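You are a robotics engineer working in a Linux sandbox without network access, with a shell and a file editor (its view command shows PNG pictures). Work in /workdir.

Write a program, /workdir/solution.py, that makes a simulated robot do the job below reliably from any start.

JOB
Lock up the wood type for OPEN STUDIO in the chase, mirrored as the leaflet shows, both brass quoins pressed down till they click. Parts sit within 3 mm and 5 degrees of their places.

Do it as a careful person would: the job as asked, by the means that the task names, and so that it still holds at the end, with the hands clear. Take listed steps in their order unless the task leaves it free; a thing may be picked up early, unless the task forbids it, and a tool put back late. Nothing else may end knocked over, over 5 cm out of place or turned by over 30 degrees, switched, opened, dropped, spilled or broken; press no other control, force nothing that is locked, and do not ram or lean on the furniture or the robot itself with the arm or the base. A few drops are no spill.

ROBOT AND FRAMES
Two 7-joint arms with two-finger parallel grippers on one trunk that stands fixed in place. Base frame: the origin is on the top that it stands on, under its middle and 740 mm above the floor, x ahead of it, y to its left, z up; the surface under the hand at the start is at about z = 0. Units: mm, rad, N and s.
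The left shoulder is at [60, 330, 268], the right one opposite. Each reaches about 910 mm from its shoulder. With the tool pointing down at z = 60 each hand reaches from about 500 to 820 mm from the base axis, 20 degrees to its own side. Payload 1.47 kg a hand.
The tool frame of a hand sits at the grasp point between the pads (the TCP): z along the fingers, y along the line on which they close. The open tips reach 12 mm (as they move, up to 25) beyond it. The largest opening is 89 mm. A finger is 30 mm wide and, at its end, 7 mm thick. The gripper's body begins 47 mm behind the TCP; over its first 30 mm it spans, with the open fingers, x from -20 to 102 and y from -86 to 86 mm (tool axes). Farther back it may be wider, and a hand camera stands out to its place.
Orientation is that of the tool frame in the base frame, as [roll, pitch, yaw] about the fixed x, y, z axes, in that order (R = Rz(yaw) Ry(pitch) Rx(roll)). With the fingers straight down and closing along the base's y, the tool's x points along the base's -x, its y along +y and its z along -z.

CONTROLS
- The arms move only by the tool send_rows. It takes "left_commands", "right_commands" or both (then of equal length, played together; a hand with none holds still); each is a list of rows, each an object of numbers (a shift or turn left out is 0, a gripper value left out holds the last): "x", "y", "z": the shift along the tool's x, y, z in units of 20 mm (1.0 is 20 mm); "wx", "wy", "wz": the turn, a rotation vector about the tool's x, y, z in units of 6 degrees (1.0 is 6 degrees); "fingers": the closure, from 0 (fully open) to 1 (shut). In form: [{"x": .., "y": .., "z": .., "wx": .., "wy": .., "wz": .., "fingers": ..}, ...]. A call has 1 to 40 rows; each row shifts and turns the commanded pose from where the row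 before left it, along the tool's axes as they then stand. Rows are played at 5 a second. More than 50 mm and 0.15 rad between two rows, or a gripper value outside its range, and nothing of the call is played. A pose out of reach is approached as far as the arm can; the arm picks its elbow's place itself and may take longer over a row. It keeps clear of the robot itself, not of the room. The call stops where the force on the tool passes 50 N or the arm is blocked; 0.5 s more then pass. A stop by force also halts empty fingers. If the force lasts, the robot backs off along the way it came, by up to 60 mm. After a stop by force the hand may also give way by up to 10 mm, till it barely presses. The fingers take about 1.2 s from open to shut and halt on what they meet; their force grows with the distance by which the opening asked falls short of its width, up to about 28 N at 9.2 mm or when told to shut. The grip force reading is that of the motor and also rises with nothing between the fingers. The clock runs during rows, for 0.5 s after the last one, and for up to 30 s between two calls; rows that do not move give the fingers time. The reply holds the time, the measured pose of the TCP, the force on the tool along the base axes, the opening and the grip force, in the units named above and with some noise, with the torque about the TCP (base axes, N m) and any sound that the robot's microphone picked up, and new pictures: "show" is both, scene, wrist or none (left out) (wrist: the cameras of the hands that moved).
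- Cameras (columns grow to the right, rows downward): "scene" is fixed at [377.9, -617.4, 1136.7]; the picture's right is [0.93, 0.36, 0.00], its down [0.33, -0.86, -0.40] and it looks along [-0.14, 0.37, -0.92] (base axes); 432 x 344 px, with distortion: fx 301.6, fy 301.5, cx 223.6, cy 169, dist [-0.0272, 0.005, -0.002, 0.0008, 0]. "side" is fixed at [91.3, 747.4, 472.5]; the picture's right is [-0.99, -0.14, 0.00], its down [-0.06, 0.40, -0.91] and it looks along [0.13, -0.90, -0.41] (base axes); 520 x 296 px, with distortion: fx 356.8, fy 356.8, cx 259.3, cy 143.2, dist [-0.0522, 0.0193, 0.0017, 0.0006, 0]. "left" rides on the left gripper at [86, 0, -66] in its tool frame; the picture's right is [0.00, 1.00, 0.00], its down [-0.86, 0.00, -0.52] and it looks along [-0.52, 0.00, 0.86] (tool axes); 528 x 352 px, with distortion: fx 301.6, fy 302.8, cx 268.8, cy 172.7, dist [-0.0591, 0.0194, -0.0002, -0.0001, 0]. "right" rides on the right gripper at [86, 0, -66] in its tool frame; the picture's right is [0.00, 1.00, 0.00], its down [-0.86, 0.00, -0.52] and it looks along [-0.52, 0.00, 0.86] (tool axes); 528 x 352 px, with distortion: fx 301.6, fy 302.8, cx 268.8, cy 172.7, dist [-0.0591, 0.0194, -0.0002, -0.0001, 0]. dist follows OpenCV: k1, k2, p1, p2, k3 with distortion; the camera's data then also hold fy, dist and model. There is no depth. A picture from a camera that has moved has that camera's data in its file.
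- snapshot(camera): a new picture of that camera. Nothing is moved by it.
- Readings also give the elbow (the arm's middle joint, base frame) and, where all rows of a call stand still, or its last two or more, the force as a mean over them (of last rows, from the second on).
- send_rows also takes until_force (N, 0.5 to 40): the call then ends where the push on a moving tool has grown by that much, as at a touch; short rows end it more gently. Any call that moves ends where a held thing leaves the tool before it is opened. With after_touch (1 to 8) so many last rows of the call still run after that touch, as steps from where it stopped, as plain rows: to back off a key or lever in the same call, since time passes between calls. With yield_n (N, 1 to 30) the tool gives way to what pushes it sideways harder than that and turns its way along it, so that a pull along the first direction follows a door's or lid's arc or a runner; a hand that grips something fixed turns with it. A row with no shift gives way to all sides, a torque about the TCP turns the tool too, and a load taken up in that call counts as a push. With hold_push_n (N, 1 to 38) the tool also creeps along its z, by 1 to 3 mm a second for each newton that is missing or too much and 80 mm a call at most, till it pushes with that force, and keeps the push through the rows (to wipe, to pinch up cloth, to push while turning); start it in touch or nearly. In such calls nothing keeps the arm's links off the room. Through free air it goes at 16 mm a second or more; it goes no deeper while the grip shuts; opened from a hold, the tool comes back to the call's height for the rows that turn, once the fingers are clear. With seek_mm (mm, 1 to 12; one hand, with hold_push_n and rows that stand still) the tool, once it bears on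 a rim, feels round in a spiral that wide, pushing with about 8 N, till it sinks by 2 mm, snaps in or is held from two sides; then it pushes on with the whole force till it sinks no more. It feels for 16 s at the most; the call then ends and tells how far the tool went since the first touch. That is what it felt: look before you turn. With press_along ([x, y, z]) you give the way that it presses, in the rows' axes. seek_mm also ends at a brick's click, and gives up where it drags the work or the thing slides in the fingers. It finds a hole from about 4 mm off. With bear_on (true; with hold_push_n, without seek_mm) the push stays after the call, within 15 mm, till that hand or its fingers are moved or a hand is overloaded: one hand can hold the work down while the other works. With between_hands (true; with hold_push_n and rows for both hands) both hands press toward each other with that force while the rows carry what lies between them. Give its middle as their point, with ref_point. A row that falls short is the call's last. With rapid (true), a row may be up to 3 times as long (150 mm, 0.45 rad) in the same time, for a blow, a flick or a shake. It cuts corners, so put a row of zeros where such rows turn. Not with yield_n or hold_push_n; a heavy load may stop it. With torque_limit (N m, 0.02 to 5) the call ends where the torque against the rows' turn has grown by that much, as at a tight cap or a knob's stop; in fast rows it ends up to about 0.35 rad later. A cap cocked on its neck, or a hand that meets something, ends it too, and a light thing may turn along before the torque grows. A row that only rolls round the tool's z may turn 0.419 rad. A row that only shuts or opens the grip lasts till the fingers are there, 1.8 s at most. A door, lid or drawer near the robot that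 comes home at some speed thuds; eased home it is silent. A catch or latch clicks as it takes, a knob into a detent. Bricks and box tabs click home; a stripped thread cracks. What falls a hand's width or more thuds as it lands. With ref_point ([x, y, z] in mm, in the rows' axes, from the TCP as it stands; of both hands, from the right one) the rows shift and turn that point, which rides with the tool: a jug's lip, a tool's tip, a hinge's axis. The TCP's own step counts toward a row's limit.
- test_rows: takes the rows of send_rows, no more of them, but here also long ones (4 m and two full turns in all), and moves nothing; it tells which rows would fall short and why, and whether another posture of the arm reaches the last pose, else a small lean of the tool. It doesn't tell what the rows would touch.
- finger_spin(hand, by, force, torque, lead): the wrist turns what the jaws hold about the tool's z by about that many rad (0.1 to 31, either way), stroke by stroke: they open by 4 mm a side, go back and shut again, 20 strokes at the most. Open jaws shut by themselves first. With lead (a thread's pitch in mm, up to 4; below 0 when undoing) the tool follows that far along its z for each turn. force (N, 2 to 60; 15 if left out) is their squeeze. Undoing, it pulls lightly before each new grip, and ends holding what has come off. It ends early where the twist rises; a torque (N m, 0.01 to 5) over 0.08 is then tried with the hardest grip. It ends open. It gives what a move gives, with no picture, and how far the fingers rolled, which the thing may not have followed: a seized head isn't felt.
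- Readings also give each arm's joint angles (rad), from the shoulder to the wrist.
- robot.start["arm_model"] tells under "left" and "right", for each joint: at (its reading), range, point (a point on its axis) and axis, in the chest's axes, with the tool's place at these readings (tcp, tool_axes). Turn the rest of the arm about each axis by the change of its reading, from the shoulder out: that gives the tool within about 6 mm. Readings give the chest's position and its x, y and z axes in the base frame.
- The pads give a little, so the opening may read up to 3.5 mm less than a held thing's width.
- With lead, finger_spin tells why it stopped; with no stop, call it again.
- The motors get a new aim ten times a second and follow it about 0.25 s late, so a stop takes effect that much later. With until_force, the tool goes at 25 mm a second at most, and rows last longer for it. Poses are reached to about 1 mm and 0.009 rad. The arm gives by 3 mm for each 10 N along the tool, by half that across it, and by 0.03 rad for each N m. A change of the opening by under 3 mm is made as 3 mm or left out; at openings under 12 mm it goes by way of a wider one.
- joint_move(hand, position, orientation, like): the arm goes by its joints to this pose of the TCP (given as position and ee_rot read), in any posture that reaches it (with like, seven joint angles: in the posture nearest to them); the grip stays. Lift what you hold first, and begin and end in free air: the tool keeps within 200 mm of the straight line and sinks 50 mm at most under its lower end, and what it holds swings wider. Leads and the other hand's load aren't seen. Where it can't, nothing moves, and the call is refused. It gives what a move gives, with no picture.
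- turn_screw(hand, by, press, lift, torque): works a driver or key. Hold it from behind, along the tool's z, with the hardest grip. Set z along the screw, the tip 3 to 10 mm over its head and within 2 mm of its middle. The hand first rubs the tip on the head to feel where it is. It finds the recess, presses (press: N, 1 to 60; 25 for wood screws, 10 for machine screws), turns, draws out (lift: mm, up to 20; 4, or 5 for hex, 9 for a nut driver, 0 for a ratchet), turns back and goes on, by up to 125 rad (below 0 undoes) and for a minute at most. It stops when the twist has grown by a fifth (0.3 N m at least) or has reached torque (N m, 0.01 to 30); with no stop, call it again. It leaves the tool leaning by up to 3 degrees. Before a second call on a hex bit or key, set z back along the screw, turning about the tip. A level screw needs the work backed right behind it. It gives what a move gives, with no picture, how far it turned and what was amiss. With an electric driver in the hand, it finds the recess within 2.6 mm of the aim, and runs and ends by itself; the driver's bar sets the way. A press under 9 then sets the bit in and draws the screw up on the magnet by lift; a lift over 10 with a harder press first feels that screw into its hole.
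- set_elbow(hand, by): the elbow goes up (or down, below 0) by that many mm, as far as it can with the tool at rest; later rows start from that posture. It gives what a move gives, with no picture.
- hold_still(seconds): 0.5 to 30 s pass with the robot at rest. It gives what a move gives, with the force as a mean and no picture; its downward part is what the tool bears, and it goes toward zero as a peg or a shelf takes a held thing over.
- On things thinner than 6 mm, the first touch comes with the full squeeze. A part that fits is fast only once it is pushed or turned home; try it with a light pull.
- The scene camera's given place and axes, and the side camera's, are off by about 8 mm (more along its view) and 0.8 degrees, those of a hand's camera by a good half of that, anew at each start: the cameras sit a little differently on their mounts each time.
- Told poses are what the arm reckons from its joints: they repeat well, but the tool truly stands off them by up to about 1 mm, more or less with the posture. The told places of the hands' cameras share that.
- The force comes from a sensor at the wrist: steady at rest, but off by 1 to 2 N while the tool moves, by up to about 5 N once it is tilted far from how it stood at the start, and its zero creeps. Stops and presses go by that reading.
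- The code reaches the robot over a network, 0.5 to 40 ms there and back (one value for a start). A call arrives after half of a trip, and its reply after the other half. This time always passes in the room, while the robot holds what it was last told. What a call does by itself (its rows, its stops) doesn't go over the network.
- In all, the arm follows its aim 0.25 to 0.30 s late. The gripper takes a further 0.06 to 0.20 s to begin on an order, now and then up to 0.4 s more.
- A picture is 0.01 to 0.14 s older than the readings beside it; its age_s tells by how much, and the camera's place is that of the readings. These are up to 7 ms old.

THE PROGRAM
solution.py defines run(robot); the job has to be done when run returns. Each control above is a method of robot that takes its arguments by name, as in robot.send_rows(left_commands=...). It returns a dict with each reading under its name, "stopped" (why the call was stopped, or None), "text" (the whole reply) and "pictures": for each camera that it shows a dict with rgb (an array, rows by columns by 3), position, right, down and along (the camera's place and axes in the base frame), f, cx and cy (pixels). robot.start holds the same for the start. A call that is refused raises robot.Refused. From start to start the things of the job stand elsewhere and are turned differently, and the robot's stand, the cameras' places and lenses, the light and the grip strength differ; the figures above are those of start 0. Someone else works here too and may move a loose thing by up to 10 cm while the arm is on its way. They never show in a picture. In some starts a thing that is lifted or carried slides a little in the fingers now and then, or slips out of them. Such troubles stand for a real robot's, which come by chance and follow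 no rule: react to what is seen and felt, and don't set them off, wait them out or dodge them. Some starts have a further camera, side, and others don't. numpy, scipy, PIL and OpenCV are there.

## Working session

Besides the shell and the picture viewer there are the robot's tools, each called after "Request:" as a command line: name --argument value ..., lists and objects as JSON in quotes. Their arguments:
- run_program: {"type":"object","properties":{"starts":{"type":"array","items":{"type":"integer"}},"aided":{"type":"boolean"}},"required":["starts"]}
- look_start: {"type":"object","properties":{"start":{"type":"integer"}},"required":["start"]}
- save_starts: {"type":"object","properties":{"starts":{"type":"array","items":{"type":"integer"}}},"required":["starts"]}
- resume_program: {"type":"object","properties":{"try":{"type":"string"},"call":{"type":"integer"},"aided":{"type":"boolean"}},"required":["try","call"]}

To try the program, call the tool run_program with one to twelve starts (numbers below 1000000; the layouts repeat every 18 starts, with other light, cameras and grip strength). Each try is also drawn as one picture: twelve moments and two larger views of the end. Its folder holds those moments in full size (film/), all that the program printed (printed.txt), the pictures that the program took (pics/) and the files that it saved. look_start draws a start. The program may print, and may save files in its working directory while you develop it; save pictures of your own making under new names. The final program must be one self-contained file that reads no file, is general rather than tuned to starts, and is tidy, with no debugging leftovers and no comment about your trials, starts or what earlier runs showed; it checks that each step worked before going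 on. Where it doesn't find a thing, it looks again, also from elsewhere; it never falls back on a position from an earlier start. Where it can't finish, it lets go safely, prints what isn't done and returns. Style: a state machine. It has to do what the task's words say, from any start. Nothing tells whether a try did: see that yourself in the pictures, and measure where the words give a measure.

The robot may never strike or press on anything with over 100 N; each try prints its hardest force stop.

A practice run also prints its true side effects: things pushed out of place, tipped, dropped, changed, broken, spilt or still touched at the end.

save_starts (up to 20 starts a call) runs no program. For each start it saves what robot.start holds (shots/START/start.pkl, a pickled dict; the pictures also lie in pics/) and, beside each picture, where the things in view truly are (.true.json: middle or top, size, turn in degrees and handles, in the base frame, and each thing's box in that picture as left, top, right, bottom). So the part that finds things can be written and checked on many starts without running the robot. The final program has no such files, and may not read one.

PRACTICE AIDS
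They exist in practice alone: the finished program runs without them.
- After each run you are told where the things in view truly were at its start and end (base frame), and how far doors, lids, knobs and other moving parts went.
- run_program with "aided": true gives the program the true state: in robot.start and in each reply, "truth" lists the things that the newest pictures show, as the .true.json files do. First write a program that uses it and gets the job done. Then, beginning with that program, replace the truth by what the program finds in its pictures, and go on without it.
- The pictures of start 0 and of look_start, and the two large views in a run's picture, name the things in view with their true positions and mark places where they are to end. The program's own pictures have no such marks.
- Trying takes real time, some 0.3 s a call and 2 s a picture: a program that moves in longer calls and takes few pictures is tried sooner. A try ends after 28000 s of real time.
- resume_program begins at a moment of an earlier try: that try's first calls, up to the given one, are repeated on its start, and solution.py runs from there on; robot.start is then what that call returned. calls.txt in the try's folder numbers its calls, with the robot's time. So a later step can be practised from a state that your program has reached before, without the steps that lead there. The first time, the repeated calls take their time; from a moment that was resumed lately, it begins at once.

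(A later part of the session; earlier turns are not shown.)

Request:
run_program --starts '[36,37,38,39,41,44,47,48,49,51,52,53]' --aided true

```text
start 36: the program ran to its end; ended at 1251 s after 690 calls; force stops 0; side effects: none; picture: runs/025_start36/film.png
truly, at the start (base frame, mm): star block middle [388.0, 36.0, 12.0], turned -61.0 degrees; letter o block middle [114.0, -471.0, 12.0], turned -114.0 degrees; letter p block middle [94.0, 73.0, 12.0], turned 96.0 degrees; letter e block middle [203.0, -475.0, 12.0], turned 10.0 degrees; letter n block middle [349.0, 113.0, 12.0], turned 5.0 degrees; star block middle [588.0, -457.0, 12.0], turned -83.0 degrees; letter s block middle [215.0, -227.0, 12.0], turned 127.0 degrees; letter t block middle [156.0, -57.0, 12.0], turned -99.0 degrees; letter u block middle [173.0, -648.0, 12.0], turned -59.0 degrees; letter d block middle [314.0, 38.0, 12.0], turned -50.0 degrees; letter i block middle [449.0, -446.0, 12.0], turned -60.0 degrees; letter o block middle [483.0, 210.0, 12.0], turned 146.0 degrees; thin reglet middle [178.0, 248.0, 6.0], turned -13.0 degrees; long spacing bar middle [279.0, -486.0, 9.0], turned -82.0 degrees; short spacing bar middle [486.0, 70.0, 9.0], turned 94.0 degrees; short quoin middle [379.0, -603.0, 8.0], turned -53.0 degrees
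truly, at the end (base frame, mm): star block middle [419.0, -256.0, 32.0], turned -90.0 degrees; letter o block middle [419.0, -230.0, 32.0], turned -90.0 degrees; letter p block middle [419.0, -201.0, 32.0], turned -90.0 degrees; letter e block middle [419.0, -175.0, 32.0], turned -90.0 degrees; letter n block middle [419.0, -147.0, 32.0], turned -90.0 degrees; star block middle [419.0, -120.0, 32.0], turned -90.0 degrees; letter s block middle [356.0, -252.0, 32.0], turned 90.0 degrees; letter t block middle [356.0, -225.0, 32.0], turned -90.0 degrees; letter u block middle [356.0, -197.0, 32.0], turned -90.0 degrees; letter d block middle [356.0, -167.0, 32.0], turned -90.0 degrees; letter i block middle [356.0, -146.0, 32.0], turned 90.0 degrees; letter o block middle [356.0, -124.0, 32.0], turned 90.0 degrees; thin reglet middle [387.0, -188.0, 29.0], turned 90.0 degrees; long spacing bar middle [322.0, -188.0, 29.0], turned -90.0 degrees; short spacing bar middle [387.0, -100.0, 29.0], turned 0.0 degrees; short quoin middle [388.0, -82.0, 31.0], turned -90.0 degrees
PICK: the jaws did not close on the N
APPROACH: the right hand finds no way to [207. 242. 132.]
APPROACH: the right hand finds no way to [221. 239. 129.]
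SET_IN: the right hand stopped on its way: INJECTED reglet
SET_IN: the left hand stopped on its way: INJECTED T
SET_IN: the right hand stopped on its way: INJECTED long bar
INSERT: the left hand stopped on its way: INJECTED long quoin
END calls 690 pics 101 clock 1251 wall 847 cpu 109 troubles 7

start 37: the program ran to its end; ended at 1275 s after 743 calls; force stops 0; side effects: none; picture: runs/025_start37/film.png
truly, at the start (base frame, mm): star block middle [537.0, -133.0, 12.0], turned -48.0 degrees; letter o block middle [518.0, -318.0, 12.0], turned 98.0 degrees; letter p block middle [496.0, 323.0, 12.0], turned 177.0 degrees; letter e block middle [153.0, -497.0, 12.0], turned -65.0 degrees; letter n block middle [360.0, 313.0, 12.0], turned -71.0 degrees; star block middle [372.0, -474.0, 12.0], turned 109.0 degrees; letter s block middle [237.0, -309.0, 12.0], turned -13.0 degrees; letter t block middle [168.0, -10.0, 12.0], turned -71.0 degrees; letter u block middle [367.0, -285.0, 12.0], turned 149.0 degrees; letter d block middle [252.0, 282.0, 12.0], turned -53.0 degrees; letter i block middle [506.0, -233.0, 12.0], turned -49.0 degrees; letter o block middle [395.0, 378.0, 12.0], turned 65.0 degrees; thin reglet middle [247.0, 412.0, 6.0], turned -174.0 degrees; long spacing bar middle [440.0, -340.0, 9.0], turned -88.0 degrees; short spacing bar middle [494.0, 158.0, 9.0], turned -120.0 degrees; short quoin middle [224.0, -241.0, 8.0], turned -129.0 degrees
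truly, at the end (base frame, mm): star block middle [419.0, -156.0, 32.0], turned -90.0 degrees; letter o block middle [419.0, -130.0, 32.0], turned 90.0 degrees; letter p block middle [419.0, -101.0, 32.0], turned -90.0 degrees; letter e block middle [419.0, -75.0, 32.0], turned -90.0 degrees; letter n block middle [419.0, -47.0, 32.0], turned -90.0 degrees; star block middle [419.0, -20.0, 32.0], turned 90.0 degrees; letter s block middle [357.0, -152.0, 32.0], turned 90.0 degrees; letter t block middle [357.0, -125.0, 32.0], turned -90.0 degrees; letter u block middle [357.0, -97.0, 32.0], turned -90.0 degrees; letter d block middle [357.0, -67.0, 32.0], turned -90.0 degrees; letter i block middle [357.0, -46.0, 32.0], turned -90.0 degrees; letter o block middle [357.0, -24.0, 32.0], turned 90.0 degrees; thin reglet middle [388.0, -88.0, 29.0], turned -90.0 degrees; long spacing bar middle [322.0, -88.0, 29.0], turned -90.0 degrees; short spacing bar middle [387.0, 0.0, 29.0], turned 180.0 degrees; short quoin middle [224.0, -241.0, 8.0], turned -129.0 degrees
SET_IN: the right hand stopped on its way: INJECTED O
PICK: the jaws did not close on the P
APPROACH: the left hand finds no way to [ 241. -312.  131.]
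SET_IN: the left hand stopped on its way: INJECTED U
SET_IN: the right hand stopped on its way: INJECTED D
SET_IN: the left hand stopped on its way: INJECTED O
SET_IN: the left hand stopped on its way: INJECTED short bar
INSERT: the left hand stopped on its way: INJECTED long quoin
PICK: the jaws did not close on the long quoin
PICK: the jaws did not close on the long quoin
PICK: the jaws did not close on the long quoin
PICK: the jaws did not close on the long quoin
PICK: the jaws did not close on the long quoin
PICK: the jaws did not close on the long quoin
END calls 743 pics 108 clock 1275 wall 851 cpu 112 troubles 18

start 38: the program ran to its end; ended at 1634 s after 889 calls; force stops 0; side effects: none; picture: runs/025_start38/film.png
truly, at the start (base frame, mm): star block middle [150.0, 499.0, 12.0], turned 13.0 degrees; letter o block middle [226.0, -131.0, 12.0], turned 81.0 degrees; letter p block middle [223.0, 274.0, 12.0], turned -39.0 degrees; letter e block middle [261.0, -413.0, 12.0], turned 78.0 degrees; letter n block middle [484.0, 206.0, 12.0], turned -127.0 degrees; star block middle [254.0, -287.0, 12.0], turned -120.0 degrees; letter s block middle [126.0, -130.0, 12.0], turned 85.0 degrees; letter t block middle [314.0, 519.0, 12.0], turned -80.0 degrees; letter u block middle [434.0, -214.0, 12.0], turned -178.0 degrees; letter d block middle [159.0, 148.0, 12.0], turned 66.0 degrees; letter i block middle [240.0, -200.0, 12.0], turned -96.0 degrees; letter o block middle [40.0, 213.0, 12.0], turned -166.0 degrees; thin reglet middle [346.0, 428.0, 6.0], turned 13.0 degrees; long spacing bar middle [462.0, -107.0, 9.0], turned 45.0 degrees; short spacing bar middle [475.0, 343.0, 9.0], turned 86.0 degrees; short quoin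 middle [352.0, -192.0, 8.0], turned 20.0 degrees
truly, at the end (base frame, mm): star block middle [369.0, 130.0, 32.0], turned -90.0 degrees; letter o block middle [369.0, 20.0, 32.0], turned 90.0 degrees; letter p block middle [369.0, 49.0, 32.0], turned -90.0 degrees; letter e block middle [369.0, 75.0, 32.0], turned -90.0 degrees; letter n block middle [369.0, 103.0, 32.0], turned -90.0 degrees; star block middle [369.0, -6.0, 32.0], turned -90.0 degrees; letter s block middle [307.0, -2.0, 32.0], turned 90.0 degrees; letter t block middle [307.0, 25.0, 32.0], turned -90.0 degrees; letter u block middle [307.0, 53.0, 32.0], turned -90.0 degrees; letter d block middle [307.0, 83.0, 32.0], turned -90.0 degrees; letter i block middle [306.0, 104.0, 32.0], turned -90.0 degrees; letter o block middle [306.0, 126.0, 32.0], turned -90.0 degrees; thin reglet middle [338.0, 62.0, 29.0], turned 90.0 degrees; long spacing bar middle [272.0, 63.0, 29.0], turned 90.0 degrees; short spacing bar middle [337.0, 150.0, 29.0], turned 1.0 degrees; short quoin middle [338.0, 168.0, 31.0], turned 90.0 degrees
APPROACH: the right hand finds no way to [213. 276. 131.]
SET_IN: the right hand stopped on its way: INJECTED E
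SET_IN: the right hand stopped on its way: INJECTED N
SET_IN: the left hand stopped on its way: INJECTED O
APPROACH: the left hand finds no way to [ 248. -165.  129.]
SET_IN: the right hand stopped on its way: INJECTED long bar
SET_IN: the left hand stopped on its way: INJECTED short bar
PUSH_HOME: the finger met something behind the long bar
INSERT: the left hand stopped on its way: INJECTED short quoin
END calls 889 pics 130 clock 1634 wall 1075 cpu 156 troubles 9

start 39: the program ran to its end; ended at 1155 s after 590 calls; force stops 0; side effects: none; picture: runs/025_start39/film.png
truly, at the start (base frame, mm): star block middle [206.0, 47.0, 12.0], turned 128.0 degrees; letter o block middle [151.0, -446.0, 12.0], turned 104.0 degrees; letter p block middle [109.0, 75.0, 12.0], turned 125.0 degrees; letter e block middle [435.0, -449.0, 12.0], turned -76.0 degrees; letter n block middle [542.0, -51.0, 12.0], turned -29.0 degrees; star block middle [502.0, -382.0, 12.0], turned -64.0 degrees; letter s block middle [248.0, -602.0, 12.0], turned 138.0 degrees; letter t block middle [113.0, -17.0, 12.0], turned 71.0 degrees; letter u block middle [319.0, -379.0, 12.0], turned -167.0 degrees; letter d block middle [202.0, -181.0, 12.0], turned 30.0 degrees; letter i block middle [229.0, -340.0, 12.0], turned 4.0 degrees; letter o block middle [246.0, 266.0, 12.0], turned -37.0 degrees; thin reglet middle [315.0, 67.0, 6.0], turned 72.0 degrees; long spacing bar middle [571.0, -515.0, 9.0], turned -43.0 degrees; short spacing bar middle [558.0, 203.0, 9.0], turned -153.0 degrees; short quoin middle [390.0, -662.0, 8.0], turned 112.0 degrees
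truly, at the end (base frame, mm): star block middle [419.0, -120.0, 32.0], turned 90.0 degrees; letter o block middle [419.0, -230.0, 32.0], turned -90.0 degrees; letter p block middle [419.0, -201.0, 32.0], turned -90.0 degrees; letter e block middle [419.0, -175.0, 32.0], turned -90.0 degrees; letter n block middle [419.0, -147.0, 32.0], turned -90.0 degrees; star block middle [419.0, -256.0, 32.0], turned -90.0 degrees; letter s block middle [357.0, -252.0, 32.0], turned -90.0 degrees; letter t block middle [357.0, -225.0, 32.0], turned -90.0 degrees; letter u block middle [357.0, -197.0, 32.0], turned -90.0 degrees; letter d block middle [357.0, -166.0, 32.0], turned -90.0 degrees; letter i block middle [320.0, -188.0, 41.0], turned -180.0 degrees; letter o block middle [246.0, 266.0, 12.0], turned -37.0 degrees; thin reglet middle [388.0, -190.0, 36.0], turned 90.0 degrees; long spacing bar middle [571.0, -515.0, 9.0], turned -43.0 degrees; short spacing bar middle [558.0, 203.0, 9.0], turned -153.0 degrees; short quoin middle [390.0, -662.0, 8.0], turned 112.0 degrees
SET_IN: the right hand stopped on its way: INJECTED O
SET_IN: the right hand stopped on its way: INJECTED reglet
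SET_IN: the right hand stopped on its way: INJECTED U
SET_IN: the left hand stopped on its way: INJECTED I
APPROACH: no way to take the I
APPROACH: no way to take the I
APPROACH: no way to take the I
APPROACH: no way to take the I
APPROACH: no way to take the I
APPROACH: no way to take the I
APPROACH: no way to take the I
APPROACH: no way to take the I
APPROACH: no way to take the I
APPROACH: no way to take the I
END calls 590 pics 110 clock 1155 wall 928 cpu 205 troubles 17

start 41: the program ran to its end; ended at 1332 s after 735 calls; force stops 0; side effects: none; picture: runs/025_start41/film.png
truly, at the start (base frame, mm): star block middle [128.0, 223.0, 12.0], turned 19.0 degrees; letter o block middle [327.0, -57.0, 12.0], turned 4.0 degrees; letter p block middle [431.0, 439.0, 12.0], turned 89.0 degrees; letter e block middle [319.0, -168.0, 12.0], turned 52.0 degrees; letter n block middle [430.0, 573.0, 12.0], turned 159.0 degrees; star block middle [417.0, -306.0, 12.0], turned 129.0 degrees; letter s block middle [534.0, -143.0, 12.0], turned 104.0 degrees; letter t block middle [200.0, 174.0, 12.0], turned -74.0 degrees; letter u block middle [173.0, 40.0, 12.0], turned -147.0 degrees; letter d block middle [352.0, 455.0, 12.0], turned -138.0 degrees; letter i block middle [292.0, -335.0, 12.0], turned 17.0 degrees; letter o block middle [177.0, 503.0, 12.0], turned 119.0 degrees; thin reglet middle [460.0, 339.0, 6.0], turned 144.0 degrees; long spacing bar middle [432.0, -96.0, 9.0], turned 117.0 degrees; short spacing bar middle [537.0, 161.0, 9.0], turned 63.0 degrees; short quoin middle [494.0, -211.0, 8.0], turned -136.0 degrees
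truly, at the end (base frame, mm): star block middle [418.0, 45.0, 32.0], turned 90.0 degrees; letter o block middle [418.0, 71.0, 32.0], turned 90.0 degrees; letter p block middle [418.0, 99.0, 32.0], turned -90.0 degrees; letter e block middle [419.0, 125.0, 32.0], turned -90.0 degrees; letter n block middle [419.0, 154.0, 32.0], turned 90.0 degrees; star block middle [419.0, 180.0, 32.0], turned -90.0 degrees; letter s block middle [356.0, 48.0, 32.0], turned 90.0 degrees; letter t block middle [356.0, 75.0, 32.0], turned -90.0 degrees; letter u block middle [356.0, 103.0, 32.0], turned -90.0 degrees; letter d block middle [356.0, 133.0, 32.0], turned -90.0 degrees; letter i block middle [356.0, 154.0, 32.0], turned 90.0 degrees; letter o block middle [357.0, 176.0, 32.0], turned 90.0 degrees; thin reglet middle [387.0, 112.0, 29.0], turned -90.0 degrees; long spacing bar middle [322.0, 112.0, 29.0], turned 90.0 degrees; short spacing bar middle [387.0, 200.0, 29.0], turned 0.0 degrees; short quoin middle [388.0, 218.0, 31.0], turned -90.0 degrees
PICK: the jaws did not close on the P
SET_IN: the left hand stopped on its way: INJECTED P
SET_IN: the left hand stopped on its way: INJECTED E
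SET_IN: the right hand stopped on its way: INJECTED reglet
SET_IN: the right hand stopped on its way: INJECTED T
SET_IN: the left hand stopped on its way: INJECTED O
SET_IN: the right hand stopped on its way: INJECTED short bar
INSERT: the right hand stopped on its way: INJECTED long quoin
INSERT: the right hand stopped on its way: INJECTED short quoin
END calls 735 pics 111 clock 1332 wall 912 cpu 119 troubles 9

start 44: the program ran to its end; ended at 1286 s after 694 calls; force stops 0; side effects: none; picture: runs/025_start44/film.png
truly, at the start (base frame, mm): star block middle [153.0, 50.0, 12.0], turned 137.0 degrees; letter o block middle [375.0, -348.0, 12.0], turned -107.0 degrees; letter p block middle [517.0, -2.0, 12.0], turned -143.0 degrees; letter e block middle [322.0, -546.0, 12.0], turned 43.0 degrees; letter n block middle [316.0, 156.0, 12.0], turned -133.0 degrees; star block middle [148.0, -431.0, 12.0], turned -76.0 degrees; letter s block middle [541.0, -298.0, 12.0], turned -68.0 degrees; letter t block middle [470.0, 249.0, 12.0], turned 121.0 degrees; letter u block middle [90.0, -507.0, 12.0], turned -149.0 degrees; letter d block middle [365.0, 245.0, 12.0], turned 18.0 degrees; letter i block middle [193.0, -306.0, 12.0], turned 139.0 degrees; letter o block middle [437.0, 324.0, 12.0], turned 18.0 degrees; thin reglet middle [409.0, 81.0, 6.0], turned 95.0 degrees; long spacing bar middle [511.0, -423.0, 9.0], turned -66.0 degrees; short spacing bar middle [154.0, -72.0, 9.0], turned 169.0 degrees; short quoin middle [341.0, -450.0, 8.0], turned 94.0 degrees
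truly, at the end (base frame, mm): star block middle [419.0, -256.0, 32.0], turned 90.0 degrees; letter o block middle [419.0, -230.0, 32.0], turned -90.0 degrees; letter p block middle [419.0, -201.0, 32.0], turned -90.0 degrees; letter e block middle [419.0, -175.0, 32.0], turned -90.0 degrees; letter n block middle [419.0, -147.0, 32.0], turned -90.0 degrees; star block middle [419.0, -120.0, 32.0], turned 90.0 degrees; letter s block middle [357.0, -252.0, 32.0], turned -90.0 degrees; letter t block middle [357.0, -225.0, 32.0], turned -90.0 degrees; letter u block middle [357.0, -197.0, 32.0], turned -90.0 degrees; letter d block middle [357.0, -167.0, 32.0], turned -90.0 degrees; letter i block middle [357.0, -146.0, 32.0], turned 90.0 degrees; letter o block middle [357.0, -124.0, 32.0], turned -90.0 degrees; thin reglet middle [388.0, -188.0, 29.0], turned -90.0 degrees; long spacing bar middle [323.0, -188.0, 29.0], turned -90.0 degrees; short spacing bar middle [387.0, -100.0, 29.0], turned 180.0 degrees; short quoin middle [388.0, -82.0, 31.0], turned 90.0 degrees
SET_IN: the right hand stopped on its way: INJECTED star
SET_IN: the right hand stopped on its way: INJECTED U
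SET_IN: the left hand stopped on its way: INJECTED D
SET_IN: the right hand stopped on its way: INJECTED long bar
SET_IN: the left hand stopped on its way: INJECTED short bar
END calls 694 pics 106 clock 1286 wall 840 cpu 110 troubles 5

start 47: the program ran to its end; ended at 1433 s after 795 calls; force stops 0; side effects: none; picture: runs/025_start47/film.png
truly, at the start (base frame, mm): star block middle [507.0, 182.0, 12.0], turned -86.0 degrees; letter o block middle [407.0, -616.0, 12.0], turned -163.0 degrees; letter p block middle [204.0, 44.0, 12.0], turned -178.0 degrees; letter e block middle [451.0, -364.0, 12.0], turned -154.0 degrees; letter n block middle [519.0, 22.0, 12.0], turned 131.0 degrees; star block middle [374.0, -442.0, 12.0], turned 144.0 degrees; letter s block middle [177.0, -99.0, 12.0], turned 43.0 degrees; letter t block middle [308.0, 25.0, 12.0], turned 50.0 degrees; letter u block middle [317.0, -517.0, 12.0], turned 23.0 degrees; letter d block middle [386.0, 47.0, 12.0], turned 134.0 degrees; letter i block middle [195.0, -628.0, 12.0], turned 130.0 degrees; letter o block middle [269.0, 99.0, 12.0], turned -33.0 degrees; thin reglet middle [208.0, 216.0, 6.0], turned 146.0 degrees; long spacing bar middle [113.0, -506.0, 9.0], turned 38.0 degrees; short spacing bar middle [368.0, 150.0, 9.0], turned -72.0 degrees; short quoin middle [401.0, -512.0, 8.0], turned -63.0 degrees
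truly, at the end (base frame, mm): star block middle [419.0, -120.0, 32.0], turned -90.0 degrees; letter o block middle [419.0, -230.0, 32.0], turned -90.0 degrees; letter p block middle [419.0, -201.0, 32.0], turned -90.0 degrees; letter e block middle [419.0, -175.0, 32.0], turned -90.0 degrees; letter n block middle [419.0, -147.0, 32.0], turned 90.0 degrees; star block middle [419.0, -256.0, 32.0], turned 90.0 degrees; letter s block middle [357.0, -252.0, 32.0], turned 90.0 degrees; letter t block middle [357.0, -225.0, 32.0], turned -90.0 degrees; letter u block middle [357.0, -197.0, 32.0], turned -90.0 degrees; letter d block middle [357.0, -167.0, 32.0], turned -90.0 degrees; letter i block middle [357.0, -146.0, 32.0], turned -90.0 degrees; letter o block middle [357.0, -124.0, 32.0], turned -90.0 degrees; thin reglet middle [388.0, -188.0, 29.0], turned 90.0 degrees; long spacing bar middle [323.0, -188.0, 29.0], turned 90.0 degrees; short spacing bar middle [387.0, -100.0, 29.0], turned 180.0 degrees; short quoin middle [388.0, -82.0, 31.0], turned 90.0 degrees
SET_IN: the left hand stopped on its way: stopped in row 6 (left hand): the held thing left the tool; the commanded pose is now the measured one
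SET_IN: the left hand stopped on its way: INJECTED P
SET_IN: the right hand stopped on its way: INJECTED E
SET_IN: the right hand stopped on its way: INJECTED reglet
SET_IN: the left hand stopped on its way: INJECTED S
SET_IN: the right hand stopped on its way: INJECTED U
SET_IN: the left hand stopped on its way: INJECTED D
SET_IN: the right hand stopped on its way: INJECTED long bar
SET_IN: the left hand stopped on its way: INJECTED short bar
INSERT: the left hand stopped on its way: INJECTED long quoin
END calls 795 pics 120 clock 1432 wall 968 cpu 130 troubles 10

start 48: the program ran to its end; ended at 1787 s after 969 calls; force stops 0; side effects: none; picture: runs/025_start48/film.png
truly, at the start (base frame, mm): star block middle [546.0, 454.0, 12.0], turned -102.0 degrees; letter o block middle [523.0, -133.0, 12.0], turned -145.0 degrees; letter p block middle [186.0, 229.0, 12.0], turned -153.0 degrees; letter e block middle [281.0, -46.0, 12.0], turned -127.0 degrees; letter n block middle [153.0, 402.0, 12.0], turned -35.0 degrees; star block middle [208.0, 139.0, 12.0], turned 168.0 degrees; letter s block middle [222.0, -194.0, 12.0], turned 84.0 degrees; letter t block middle [398.0, 404.0, 12.0], turned -15.0 degrees; letter u block middle [356.0, -356.0, 12.0], turned 83.0 degrees; letter d block middle [263.0, 345.0, 12.0], turned 82.0 degrees; letter i block middle [398.0, -176.0, 12.0], turned 54.0 degrees; letter o block middle [312.0, 539.0, 12.0], turned -10.0 degrees; thin reglet middle [515.0, 207.0, 6.0], turned -80.0 degrees; long spacing bar middle [500.0, -23.0, 9.0], turned -172.0 degrees; short spacing bar middle [483.0, 368.0, 9.0], turned 90.0 degrees; short quoin middle [194.0, -25.0, 8.0], turned 128.0 degrees
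truly, at the end (base frame, mm): star block middle [419.0, 180.0, 32.0], turned -90.0 degrees; letter o block middle [419.0, 70.0, 32.0], turned -90.0 degrees; letter p block middle [419.0, 99.0, 32.0], turned -90.0 degrees; letter e block middle [419.0, 125.0, 32.0], turned -90.0 degrees; letter n block middle [419.0, 153.0, 32.0], turned -90.0 degrees; star block middle [419.0, 44.0, 32.0], turned -90.0 degrees; letter s block middle [357.0, 48.0, 32.0], turned 90.0 degrees; letter t block middle [356.0, 75.0, 32.0], turned -90.0 degrees; letter u block middle [357.0, 103.0, 32.0], turned -90.0 degrees; letter d block middle [357.0, 133.0, 32.0], turned -90.0 degrees; letter i block middle [357.0, 154.0, 32.0], turned 90.0 degrees; letter o block middle [357.0, 176.0, 32.0], turned -90.0 degrees; thin reglet middle [388.0, 112.0, 29.0], turned -90.0 degrees; long spacing bar middle [323.0, 112.0, 29.0], turned -90.0 degrees; short spacing bar middle [387.0, 200.0, 29.0], turned 180.0 degrees; short quoin middle [194.0, -25.0, 8.0], turned 128.0 degrees
PICK: the jaws did not close on the N
SET_IN: the left hand stopped on its way: INJECTED N
SET_IN: the right hand stopped on its way: INJECTED reglet
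SET_IN: the right hand stopped on its way: INJECTED D
SET_IN: the left hand stopped on its way: INJECTED O
APPROACH: no way to take the O
APPROACH: no way to take the O
APPROACH: no way to take the O
APPROACH: no way to take the O
APPROACH: no way to take the O
PICK: the left hand could not rise: stopped in row 6 (left hand): the held thing left the tool; the commanded pose is now the measured one
SET_IN: the right hand stopped on its way: INJECTED long bar
APPROACH: the left hand finds no way to [122. 562. 128.]
SET_ASIDE: the left hand stopped on its way: stopped in row 4 (left hand): the held thing left the tool; the commanded pose is now the measured one
END calls 969 pics 202 clock 1787 wall 1284 cpu 244 troubles 24

start 49: the program ran to its end; ended at 288 s after 185 calls; force stops 0; side effects: none; picture: runs/025_start49/film.png
truly, at the start (base frame, mm): star block middle [501.0, 123.0, 12.0], turned -180.0 degrees; letter o block middle [240.0, -309.0, 12.0], turned 117.0 degrees; letter p block middle [325.0, 371.0, 12.0], turned 158.0 degrees; letter e block middle [106.0, 95.0, 12.0], turned -89.0 degrees; letter n block middle [447.0, 376.0, 12.0], turned 120.0 degrees; star block middle [97.0, 3.0, 12.0], turned -157.0 degrees; letter s block middle [502.0, -166.0, 12.0], turned 144.0 degrees; letter t block middle [447.0, 313.0, 12.0], turned 69.0 degrees; letter u block middle [486.0, -18.0, 12.0], turned 50.0 degrees; letter d block middle [143.0, 505.0, 12.0], turned 172.0 degrees; letter i block middle [412.0, -220.0, 12.0], turned 128.0 degrees; letter o block middle [286.0, 508.0, 12.0], turned -68.0 degrees; thin reglet middle [462.0, 590.0, 6.0], turned -109.0 degrees; long spacing bar middle [377.0, -89.0, 9.0],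 turned -116.0 degrees; short spacing bar middle [486.0, 453.0, 9.0], turned -171.0 degrees; short quoin middle [133.0, -191.0, 8.0], turned -17.0 degrees
truly, at the end (base frame, mm): star block middle [369.0, 44.0, 32.0], turned -90.0 degrees; letter o block middle [240.0, -309.0, 12.0], turned 117.0 degrees; letter p block middle [414.0, 354.0, 12.0], turned 29.0 degrees; letter e block middle [106.0, 95.0, 12.0], turned -89.0 degrees; letter n block middle [448.0, 377.0, 12.0], turned 122.0 degrees; star block middle [97.0, 3.0, 12.0], turned -157.0 degrees; letter s block middle [502.0, -166.0, 12.0], turned 144.0 degrees; letter t block middle [449.0, 312.0, 12.0], turned 65.0 degrees; letter u block middle [486.0, -18.0, 12.0], turned 50.0 degrees; letter d block middle [143.0, 505.0, 12.0], turned 172.0 degrees; letter i block middle [412.0, -220.0, 12.0], turned 128.0 degrees; letter o block middle [369.0, 70.0, 32.0], turned -90.0 degrees; thin reglet middle [462.0, 590.0, 6.0], turned -109.0 degrees; long spacing bar middle [377.0, -89.0, 9.0], turned -116.0 degrees; short spacing bar middle [486.0, 453.0, 9.0], turned -171.0 degrees; short quoin middle [133.0, -191.0, 8.0], turned -17.0 degrees
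SET_IN: the left hand stopped on its way: INJECTED O
SET_IN: the left hand stopped on its way: INJECTED P
APPROACH: no way to take the P
APPROACH: no way to take the P
APPROACH: no way to take the P
APPROACH: no way to take the P
APPROACH: no way to take the P
APPROACH: no way to take the P
APPROACH: no way to take the P
APPROACH: no way to take the P
APPROACH: no way to take the P
APPROACH: no way to take the P
APPROACH: no way to take the P
APPROACH: no way to take the P
END calls 185 pics 35 clock 288 wall 233 cpu 54 troubles 15

start 51: the program ran to its end; ended at 1246 s after 719 calls; force stops 0; side effects: none; picture: runs/025_start51/film.png
truly, at the start (base frame, mm): star block middle [204.0, 66.0, 12.0], turned 37.0 degrees; letter o block middle [200.0, -257.0, 12.0], turned 136.0 degrees; letter p block middle [553.0, 83.0, 12.0], turned 147.0 degrees; letter e block middle [514.0, -211.0, 12.0], turned 134.0 degrees; letter n block middle [118.0, 127.0, 12.0], turned -62.0 degrees; star block middle [296.0, -464.0, 12.0], turned -157.0 degrees; letter s block middle [529.0, -107.0, 12.0], turned -155.0 degrees; letter t block middle [483.0, 391.0, 12.0], turned 153.0 degrees; letter u block middle [481.0, -300.0, 12.0], turned -106.0 degrees; letter d block middle [468.0, 317.0, 12.0], turned 165.0 degrees; letter i block middle [305.0, -162.0, 12.0], turned 147.0 degrees; letter o block middle [298.0, 254.0, 12.0], turned -64.0 degrees; thin reglet middle [549.0, 283.0, 6.0], turned -81.0 degrees; long spacing bar middle [180.0, -135.0, 9.0], turned -57.0 degrees; short spacing bar middle [214.0, 333.0, 9.0], turned -89.0 degrees; short quoin middle [266.0, -266.0, 8.0], turned 103.0 degrees
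truly, at the end (base frame, mm): star block middle [419.0, -56.0, 32.0], turned 90.0 degrees; letter o block middle [356.0, 76.0, 32.0], turned 89.0 degrees; letter p block middle [419.0, -1.0, 32.0], turned -90.0 degrees; letter e block middle [419.0, 25.0, 32.0], turned -90.0 degrees; letter n block middle [418.0, 53.0, 32.0], turned -90.0 degrees; star block middle [419.0, 80.0, 32.0], turned -90.0 degrees; letter s block middle [355.0, -52.0, 32.0], turned -90.0 degrees; letter t block middle [356.0, -25.0, 32.0], turned -90.0 degrees; letter u block middle [356.0, 3.0, 32.0], turned -90.0 degrees; letter d block middle [356.0, 33.0, 32.0], turned -90.0 degrees; letter i block middle [356.0, 54.0, 32.0], turned 90.0 degrees; letter o block middle [419.0, -30.0, 32.0], turned -90.0 degrees; thin reglet middle [387.0, 13.0, 29.0], turned 90.0 degrees; long spacing bar middle [313.0, 12.0, 29.0], turned -91.0 degrees; short spacing bar middle [394.0, 109.0, 36.0], turned 178.0 degrees; short quoin middle [266.0, -266.0, 8.0], turned 103.0 degrees
SET_IN: the right hand stopped on its way: INJECTED star
SET_IN: the right hand stopped on its way: INJECTED S
SET_ASIDE: the left hand finds no way to [ 397. -168.   86.]
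PUSH_HOME: the T does not stand where it was pushed
PUSH_HOME: the T does not stand where it was pushed
SET_IN: the right hand stopped on its way: INJECTED long bar
PUSH_HOME: no room to push the long bar home
PUSH_HOME: no room to push the long bar home
PUSH_HOME: no room to push the long bar home
PUSH_HOME: no room to push the long bar home
PUSH_HOME: no room to push the long bar home
PUSH_HOME: no room to push the long bar home
SET_IN: the left hand stopped on its way: INJECTED short bar
PUSH_HOME: the short bar does not stand where it was pushed
END calls 719 pics 119 clock 1246 wall 895 cpu 147 troubles 25

start 52: the program ran to its end; ended at 1396 s after 745 calls; force stops 0; side effects: none; picture: runs/025_start52/film.png
truly, at the start (base frame, mm): star block middle [528.0, 469.0, 12.0], turned 72.0 degrees; letter o block middle [115.0, -75.0, 12.0], turned -172.0 degrees; letter p block middle [240.0, 601.0, 12.0], turned 144.0 degrees; letter e block middle [548.0, -10.0, 12.0], turned -116.0 degrees; letter n block middle [326.0, 674.0, 12.0], turned -174.0 degrees; star block middle [190.0, 290.0, 12.0], turned 3.0 degrees; letter s block middle [539.0, 250.0, 12.0], turned 44.0 degrees; letter t block middle [247.0, 12.0, 12.0], turned -11.0 degrees; letter u block middle [298.0, -193.0, 12.0], turned -121.0 degrees; letter d block middle [362.0, 433.0, 12.0], turned 56.0 degrees; letter i block middle [409.0, -62.0, 12.0], turned -150.0 degrees; letter o block middle [190.0, 391.0, 12.0], turned -148.0 degrees; thin reglet middle [471.0, 629.0, 6.0], turned 131.0 degrees; long spacing bar middle [438.0, -161.0, 9.0], turned 35.0 degrees; short spacing bar middle [297.0, 516.0, 9.0], turned 87.0 degrees; short quoin middle [331.0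, 11.0, 8.0], turned 63.0 degrees
truly, at the end (base frame, mm): star block middle [419.0, 280.0, 32.0], turned 90.0 degrees; letter o block middle [419.0, 170.0, 32.0], turned -90.0 degrees; letter p block middle [419.0, 199.0, 32.0], turned -90.0 degrees; letter e block middle [419.0, 225.0, 32.0], turned -90.0 degrees; letter n block middle [419.0, 253.0, 32.0], turned 90.0 degrees; star block middle [419.0, 144.0, 32.0], turned -90.0 degrees; letter s block middle [357.0, 148.0, 32.0], turned 90.0 degrees; letter t block middle [357.0, 175.0, 32.0], turned -90.0 degrees; letter u block middle [357.0, 203.0, 32.0], turned -90.0 degrees; letter d block middle [357.0, 233.0, 32.0], turned -90.0 degrees; letter i block middle [357.0, 254.0, 32.0], turned -90.0 degrees; letter o block middle [357.0, 276.0, 32.0], turned 90.0 degrees; thin reglet middle [388.0, 212.0, 29.0], turned 90.0 degrees; long spacing bar middle [323.0, 212.0, 29.0], turned 90.0 degrees; short spacing bar middle [387.0, 300.0, 29.0], turned 0.0 degrees; short quoin middle [388.0, 318.0, 31.0], turned 90.0 degrees
SET_IN: the left hand stopped on its way: stopped in row 19 (left hand): the held thing left the tool; the commanded pose is now the measured one
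SET_IN: the left hand stopped on its way: INJECTED N
SET_IN: the right hand stopped on its way: INJECTED reglet
SET_IN: the left hand stopped on its way: INJECTED U
SEARCH: the left hand finds no way to [178. 461. 199.]
INSERT: the left hand stopped on its way: INJECTED long quoin
INSERT: the left hand stopped on its way: INJECTED short quoin
not done: the long quoin has not clicked
END calls 745 pics 123 clock 1396 wall 930 cpu 121 troubles 7

start 53: the program ran to its end; ended at 1378 s after 765 calls; force stops 0; side effects: none; picture: runs/025_start53/film.png
truly, at the start (base frame, mm): star block middle [323.0, 135.0, 12.0], turned 158.0 degrees; letter o block middle [525.0, -290.0, 12.0], turned 2.0 degrees; letter p block middle [280.0, 236.0, 12.0], turned 179.0 degrees; letter e block middle [534.0, -221.0, 12.0], turned 157.0 degrees; letter n block middle [678.0, 150.0, 12.0], turned 48.0 degrees; star block middle [199.0, -356.0, 12.0], turned 98.0 degrees; letter s block middle [186.0, -265.0, 12.0], turned 106.0 degrees; letter t block middle [141.0, 175.0, 12.0], turned -53.0 degrees; letter u block middle [384.0, -337.0, 12.0], turned 4.0 degrees; letter d block middle [192.0, 8.0, 12.0], turned -118.0 degrees; letter i block middle [236.0, -431.0, 12.0], turned 113.0 degrees; letter o block middle [525.0, 254.0, 12.0], turned -124.0 degrees; thin reglet middle [438.0, 459.0, 6.0], turned -37.0 degrees; long spacing bar middle [435.0, -335.0, 9.0], turned -97.0 degrees; short spacing bar middle [492.0, 149.0, 9.0], turned 78.0 degrees; short quoin middle [259.0, -245.0, 8.0], turned 136.0 degrees
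truly, at the end (base frame, mm): star block middle [419.0, -156.0, 32.0], turned 90.0 degrees; letter o block middle [419.0, -130.0, 32.0], turned -90.0 degrees; letter p block middle [419.0, -101.0, 32.0], turned -90.0 degrees; letter e block middle [419.0, -75.0, 32.0], turned -90.0 degrees; letter n block middle [419.0, -47.0, 32.0], turned 90.0 degrees; star block middle [419.0, -20.0, 32.0], turned 90.0 degrees; letter s block middle [357.0, -152.0, 32.0], turned 90.0 degrees; letter t block middle [357.0, -125.0, 32.0], turned -90.0 degrees; letter u block middle [357.0, -97.0, 32.0], turned -90.0 degrees; letter d block middle [357.0, -67.0, 32.0], turned -90.0 degrees; letter i block middle [357.0, -46.0, 32.0], turned -90.0 degrees; letter o block middle [357.0, -24.0, 32.0], turned -90.0 degrees; thin reglet middle [388.0, -88.0, 29.0], turned -90.0 degrees; long spacing bar middle [323.0, -87.0, 29.0], turned -90.0 degrees; short spacing bar middle [387.0, 0.0, 29.0], turned 0.0 degrees; short quoin middle [388.0, 18.0, 31.0], turned -90.0 degrees
SET_IN: the right hand stopped on its way: INJECTED reglet
APPROACH: the left hand finds no way to [ 191. -264.  132.]
SET_IN: the right hand stopped on its way: INJECTED S
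SET_IN: the right hand stopped on its way: INJECTED T
SET_IN: the right hand stopped on its way: INJECTED U
APPROACH: the right hand finds no way to [306. 175. 129.]
SET_IN: the right hand stopped on its way: INJECTED D
APPROACH: the right hand finds no way to [ 240. -442.  131.]
APPROACH: the right hand finds no way to [ 240. -442.  131.]
SET_IN: the right hand stopped on its way: INJECTED I
SET_IN: the right hand stopped on its way: INJECTED long bar
INSERT: the left hand stopped on its way: INJECTED long quoin
END calls 765 pics 118 clock 1378 wall 954 cpu 134 troubles 12
```

```bash
cd /workdir && ls && wc -l src/*.py && cat build.sh && diff -rq src src_023
```

```text
build.sh
crop.py
dev.py
dev_drop.py
devtruth.py
dry.py
e1.py
e2.py
e3.py
e4.py
explib.py
geo.py
hist.py
kin0.py
lib.py
mont.py
off.py
pics
rect.py
replay.py
runs
shots
show.py
solution.py
src
src_017
src_023
start0
sub.py
t1.py
t10.py
t11.py
t12.py
t13.py
t14.py
t15.py
t16.py
t17.py
t18.py
t19.py
t2.py
t20.py
t21.py
t22.py
t23.py
t24.py
t25.py
t26.py
t27.py
t28.py
t29.py
t3.py
t30.py
t31.py
t32.py
t33.py
t34.py
t35.py
t36.py
t37.py
t38.py
t39.py
t4.py
t40.py
t41.py
t42.py
t5.py
t6.py
t7.py
t8.py
t9.py
tab.py
tr.py
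v
   149 src/a_geometry.py
   207 src/b_models.py
   166 src/c_vision.py
   352 src/d_finding.py
   245 src/e_arm.py
   304 src/f_bench.py
   386 src/g_plans.py
   548 src/h_job.py
  2357 total
#!/bin/bash
# build.sh [dev [stop [run call]]]
cd /workdir
python3 - "$@" <<'P'
import sys,glob,pickle,base64
text='\n\n\n'.join(open(f).read().strip('\n') for f in sorted(glob.glob('src/*.py')))+'\n'
open('lib.py','w').write(text)
res='None'
if len(sys.argv)>4:
    snaps=pickle.load(open(glob.glob('runs/%03d_start%s'%(int(sys.argv[3].partition(':')[0]),sys.argv[3].partition(':')[2] or '*'))[0]+'/snaps.pkl','rb')); n=int(sys.argv[4])
    if n not in snaps: print('have',sorted(snaps)); sys.exit(1)
    res=repr((n,base64.b64encode(snaps[n]).decode()))
if len(sys.argv)>1: text+=open('dev.py').read().replace('__STOP__',sys.argv[2] if len(sys.argv)>2 else '0').replace('__RESUME__',res)
import os
if os.environ.get('DROP'): text+=open('dev_drop.py').read()
open('solution.py','w').write(text)
compile(text,'solution.py','exec')
P
Files src/a_geometry.py and src_023/a_geometry.py differ
Files src/d_finding.py and src_023/d_finding.py differ
Files src/f_bench.py and src_023/f_bench.py differ
Files src/g_plans.py and src_023/g_plans.py differ
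Files src/h_job.py and src_023/h_job.py differ
```

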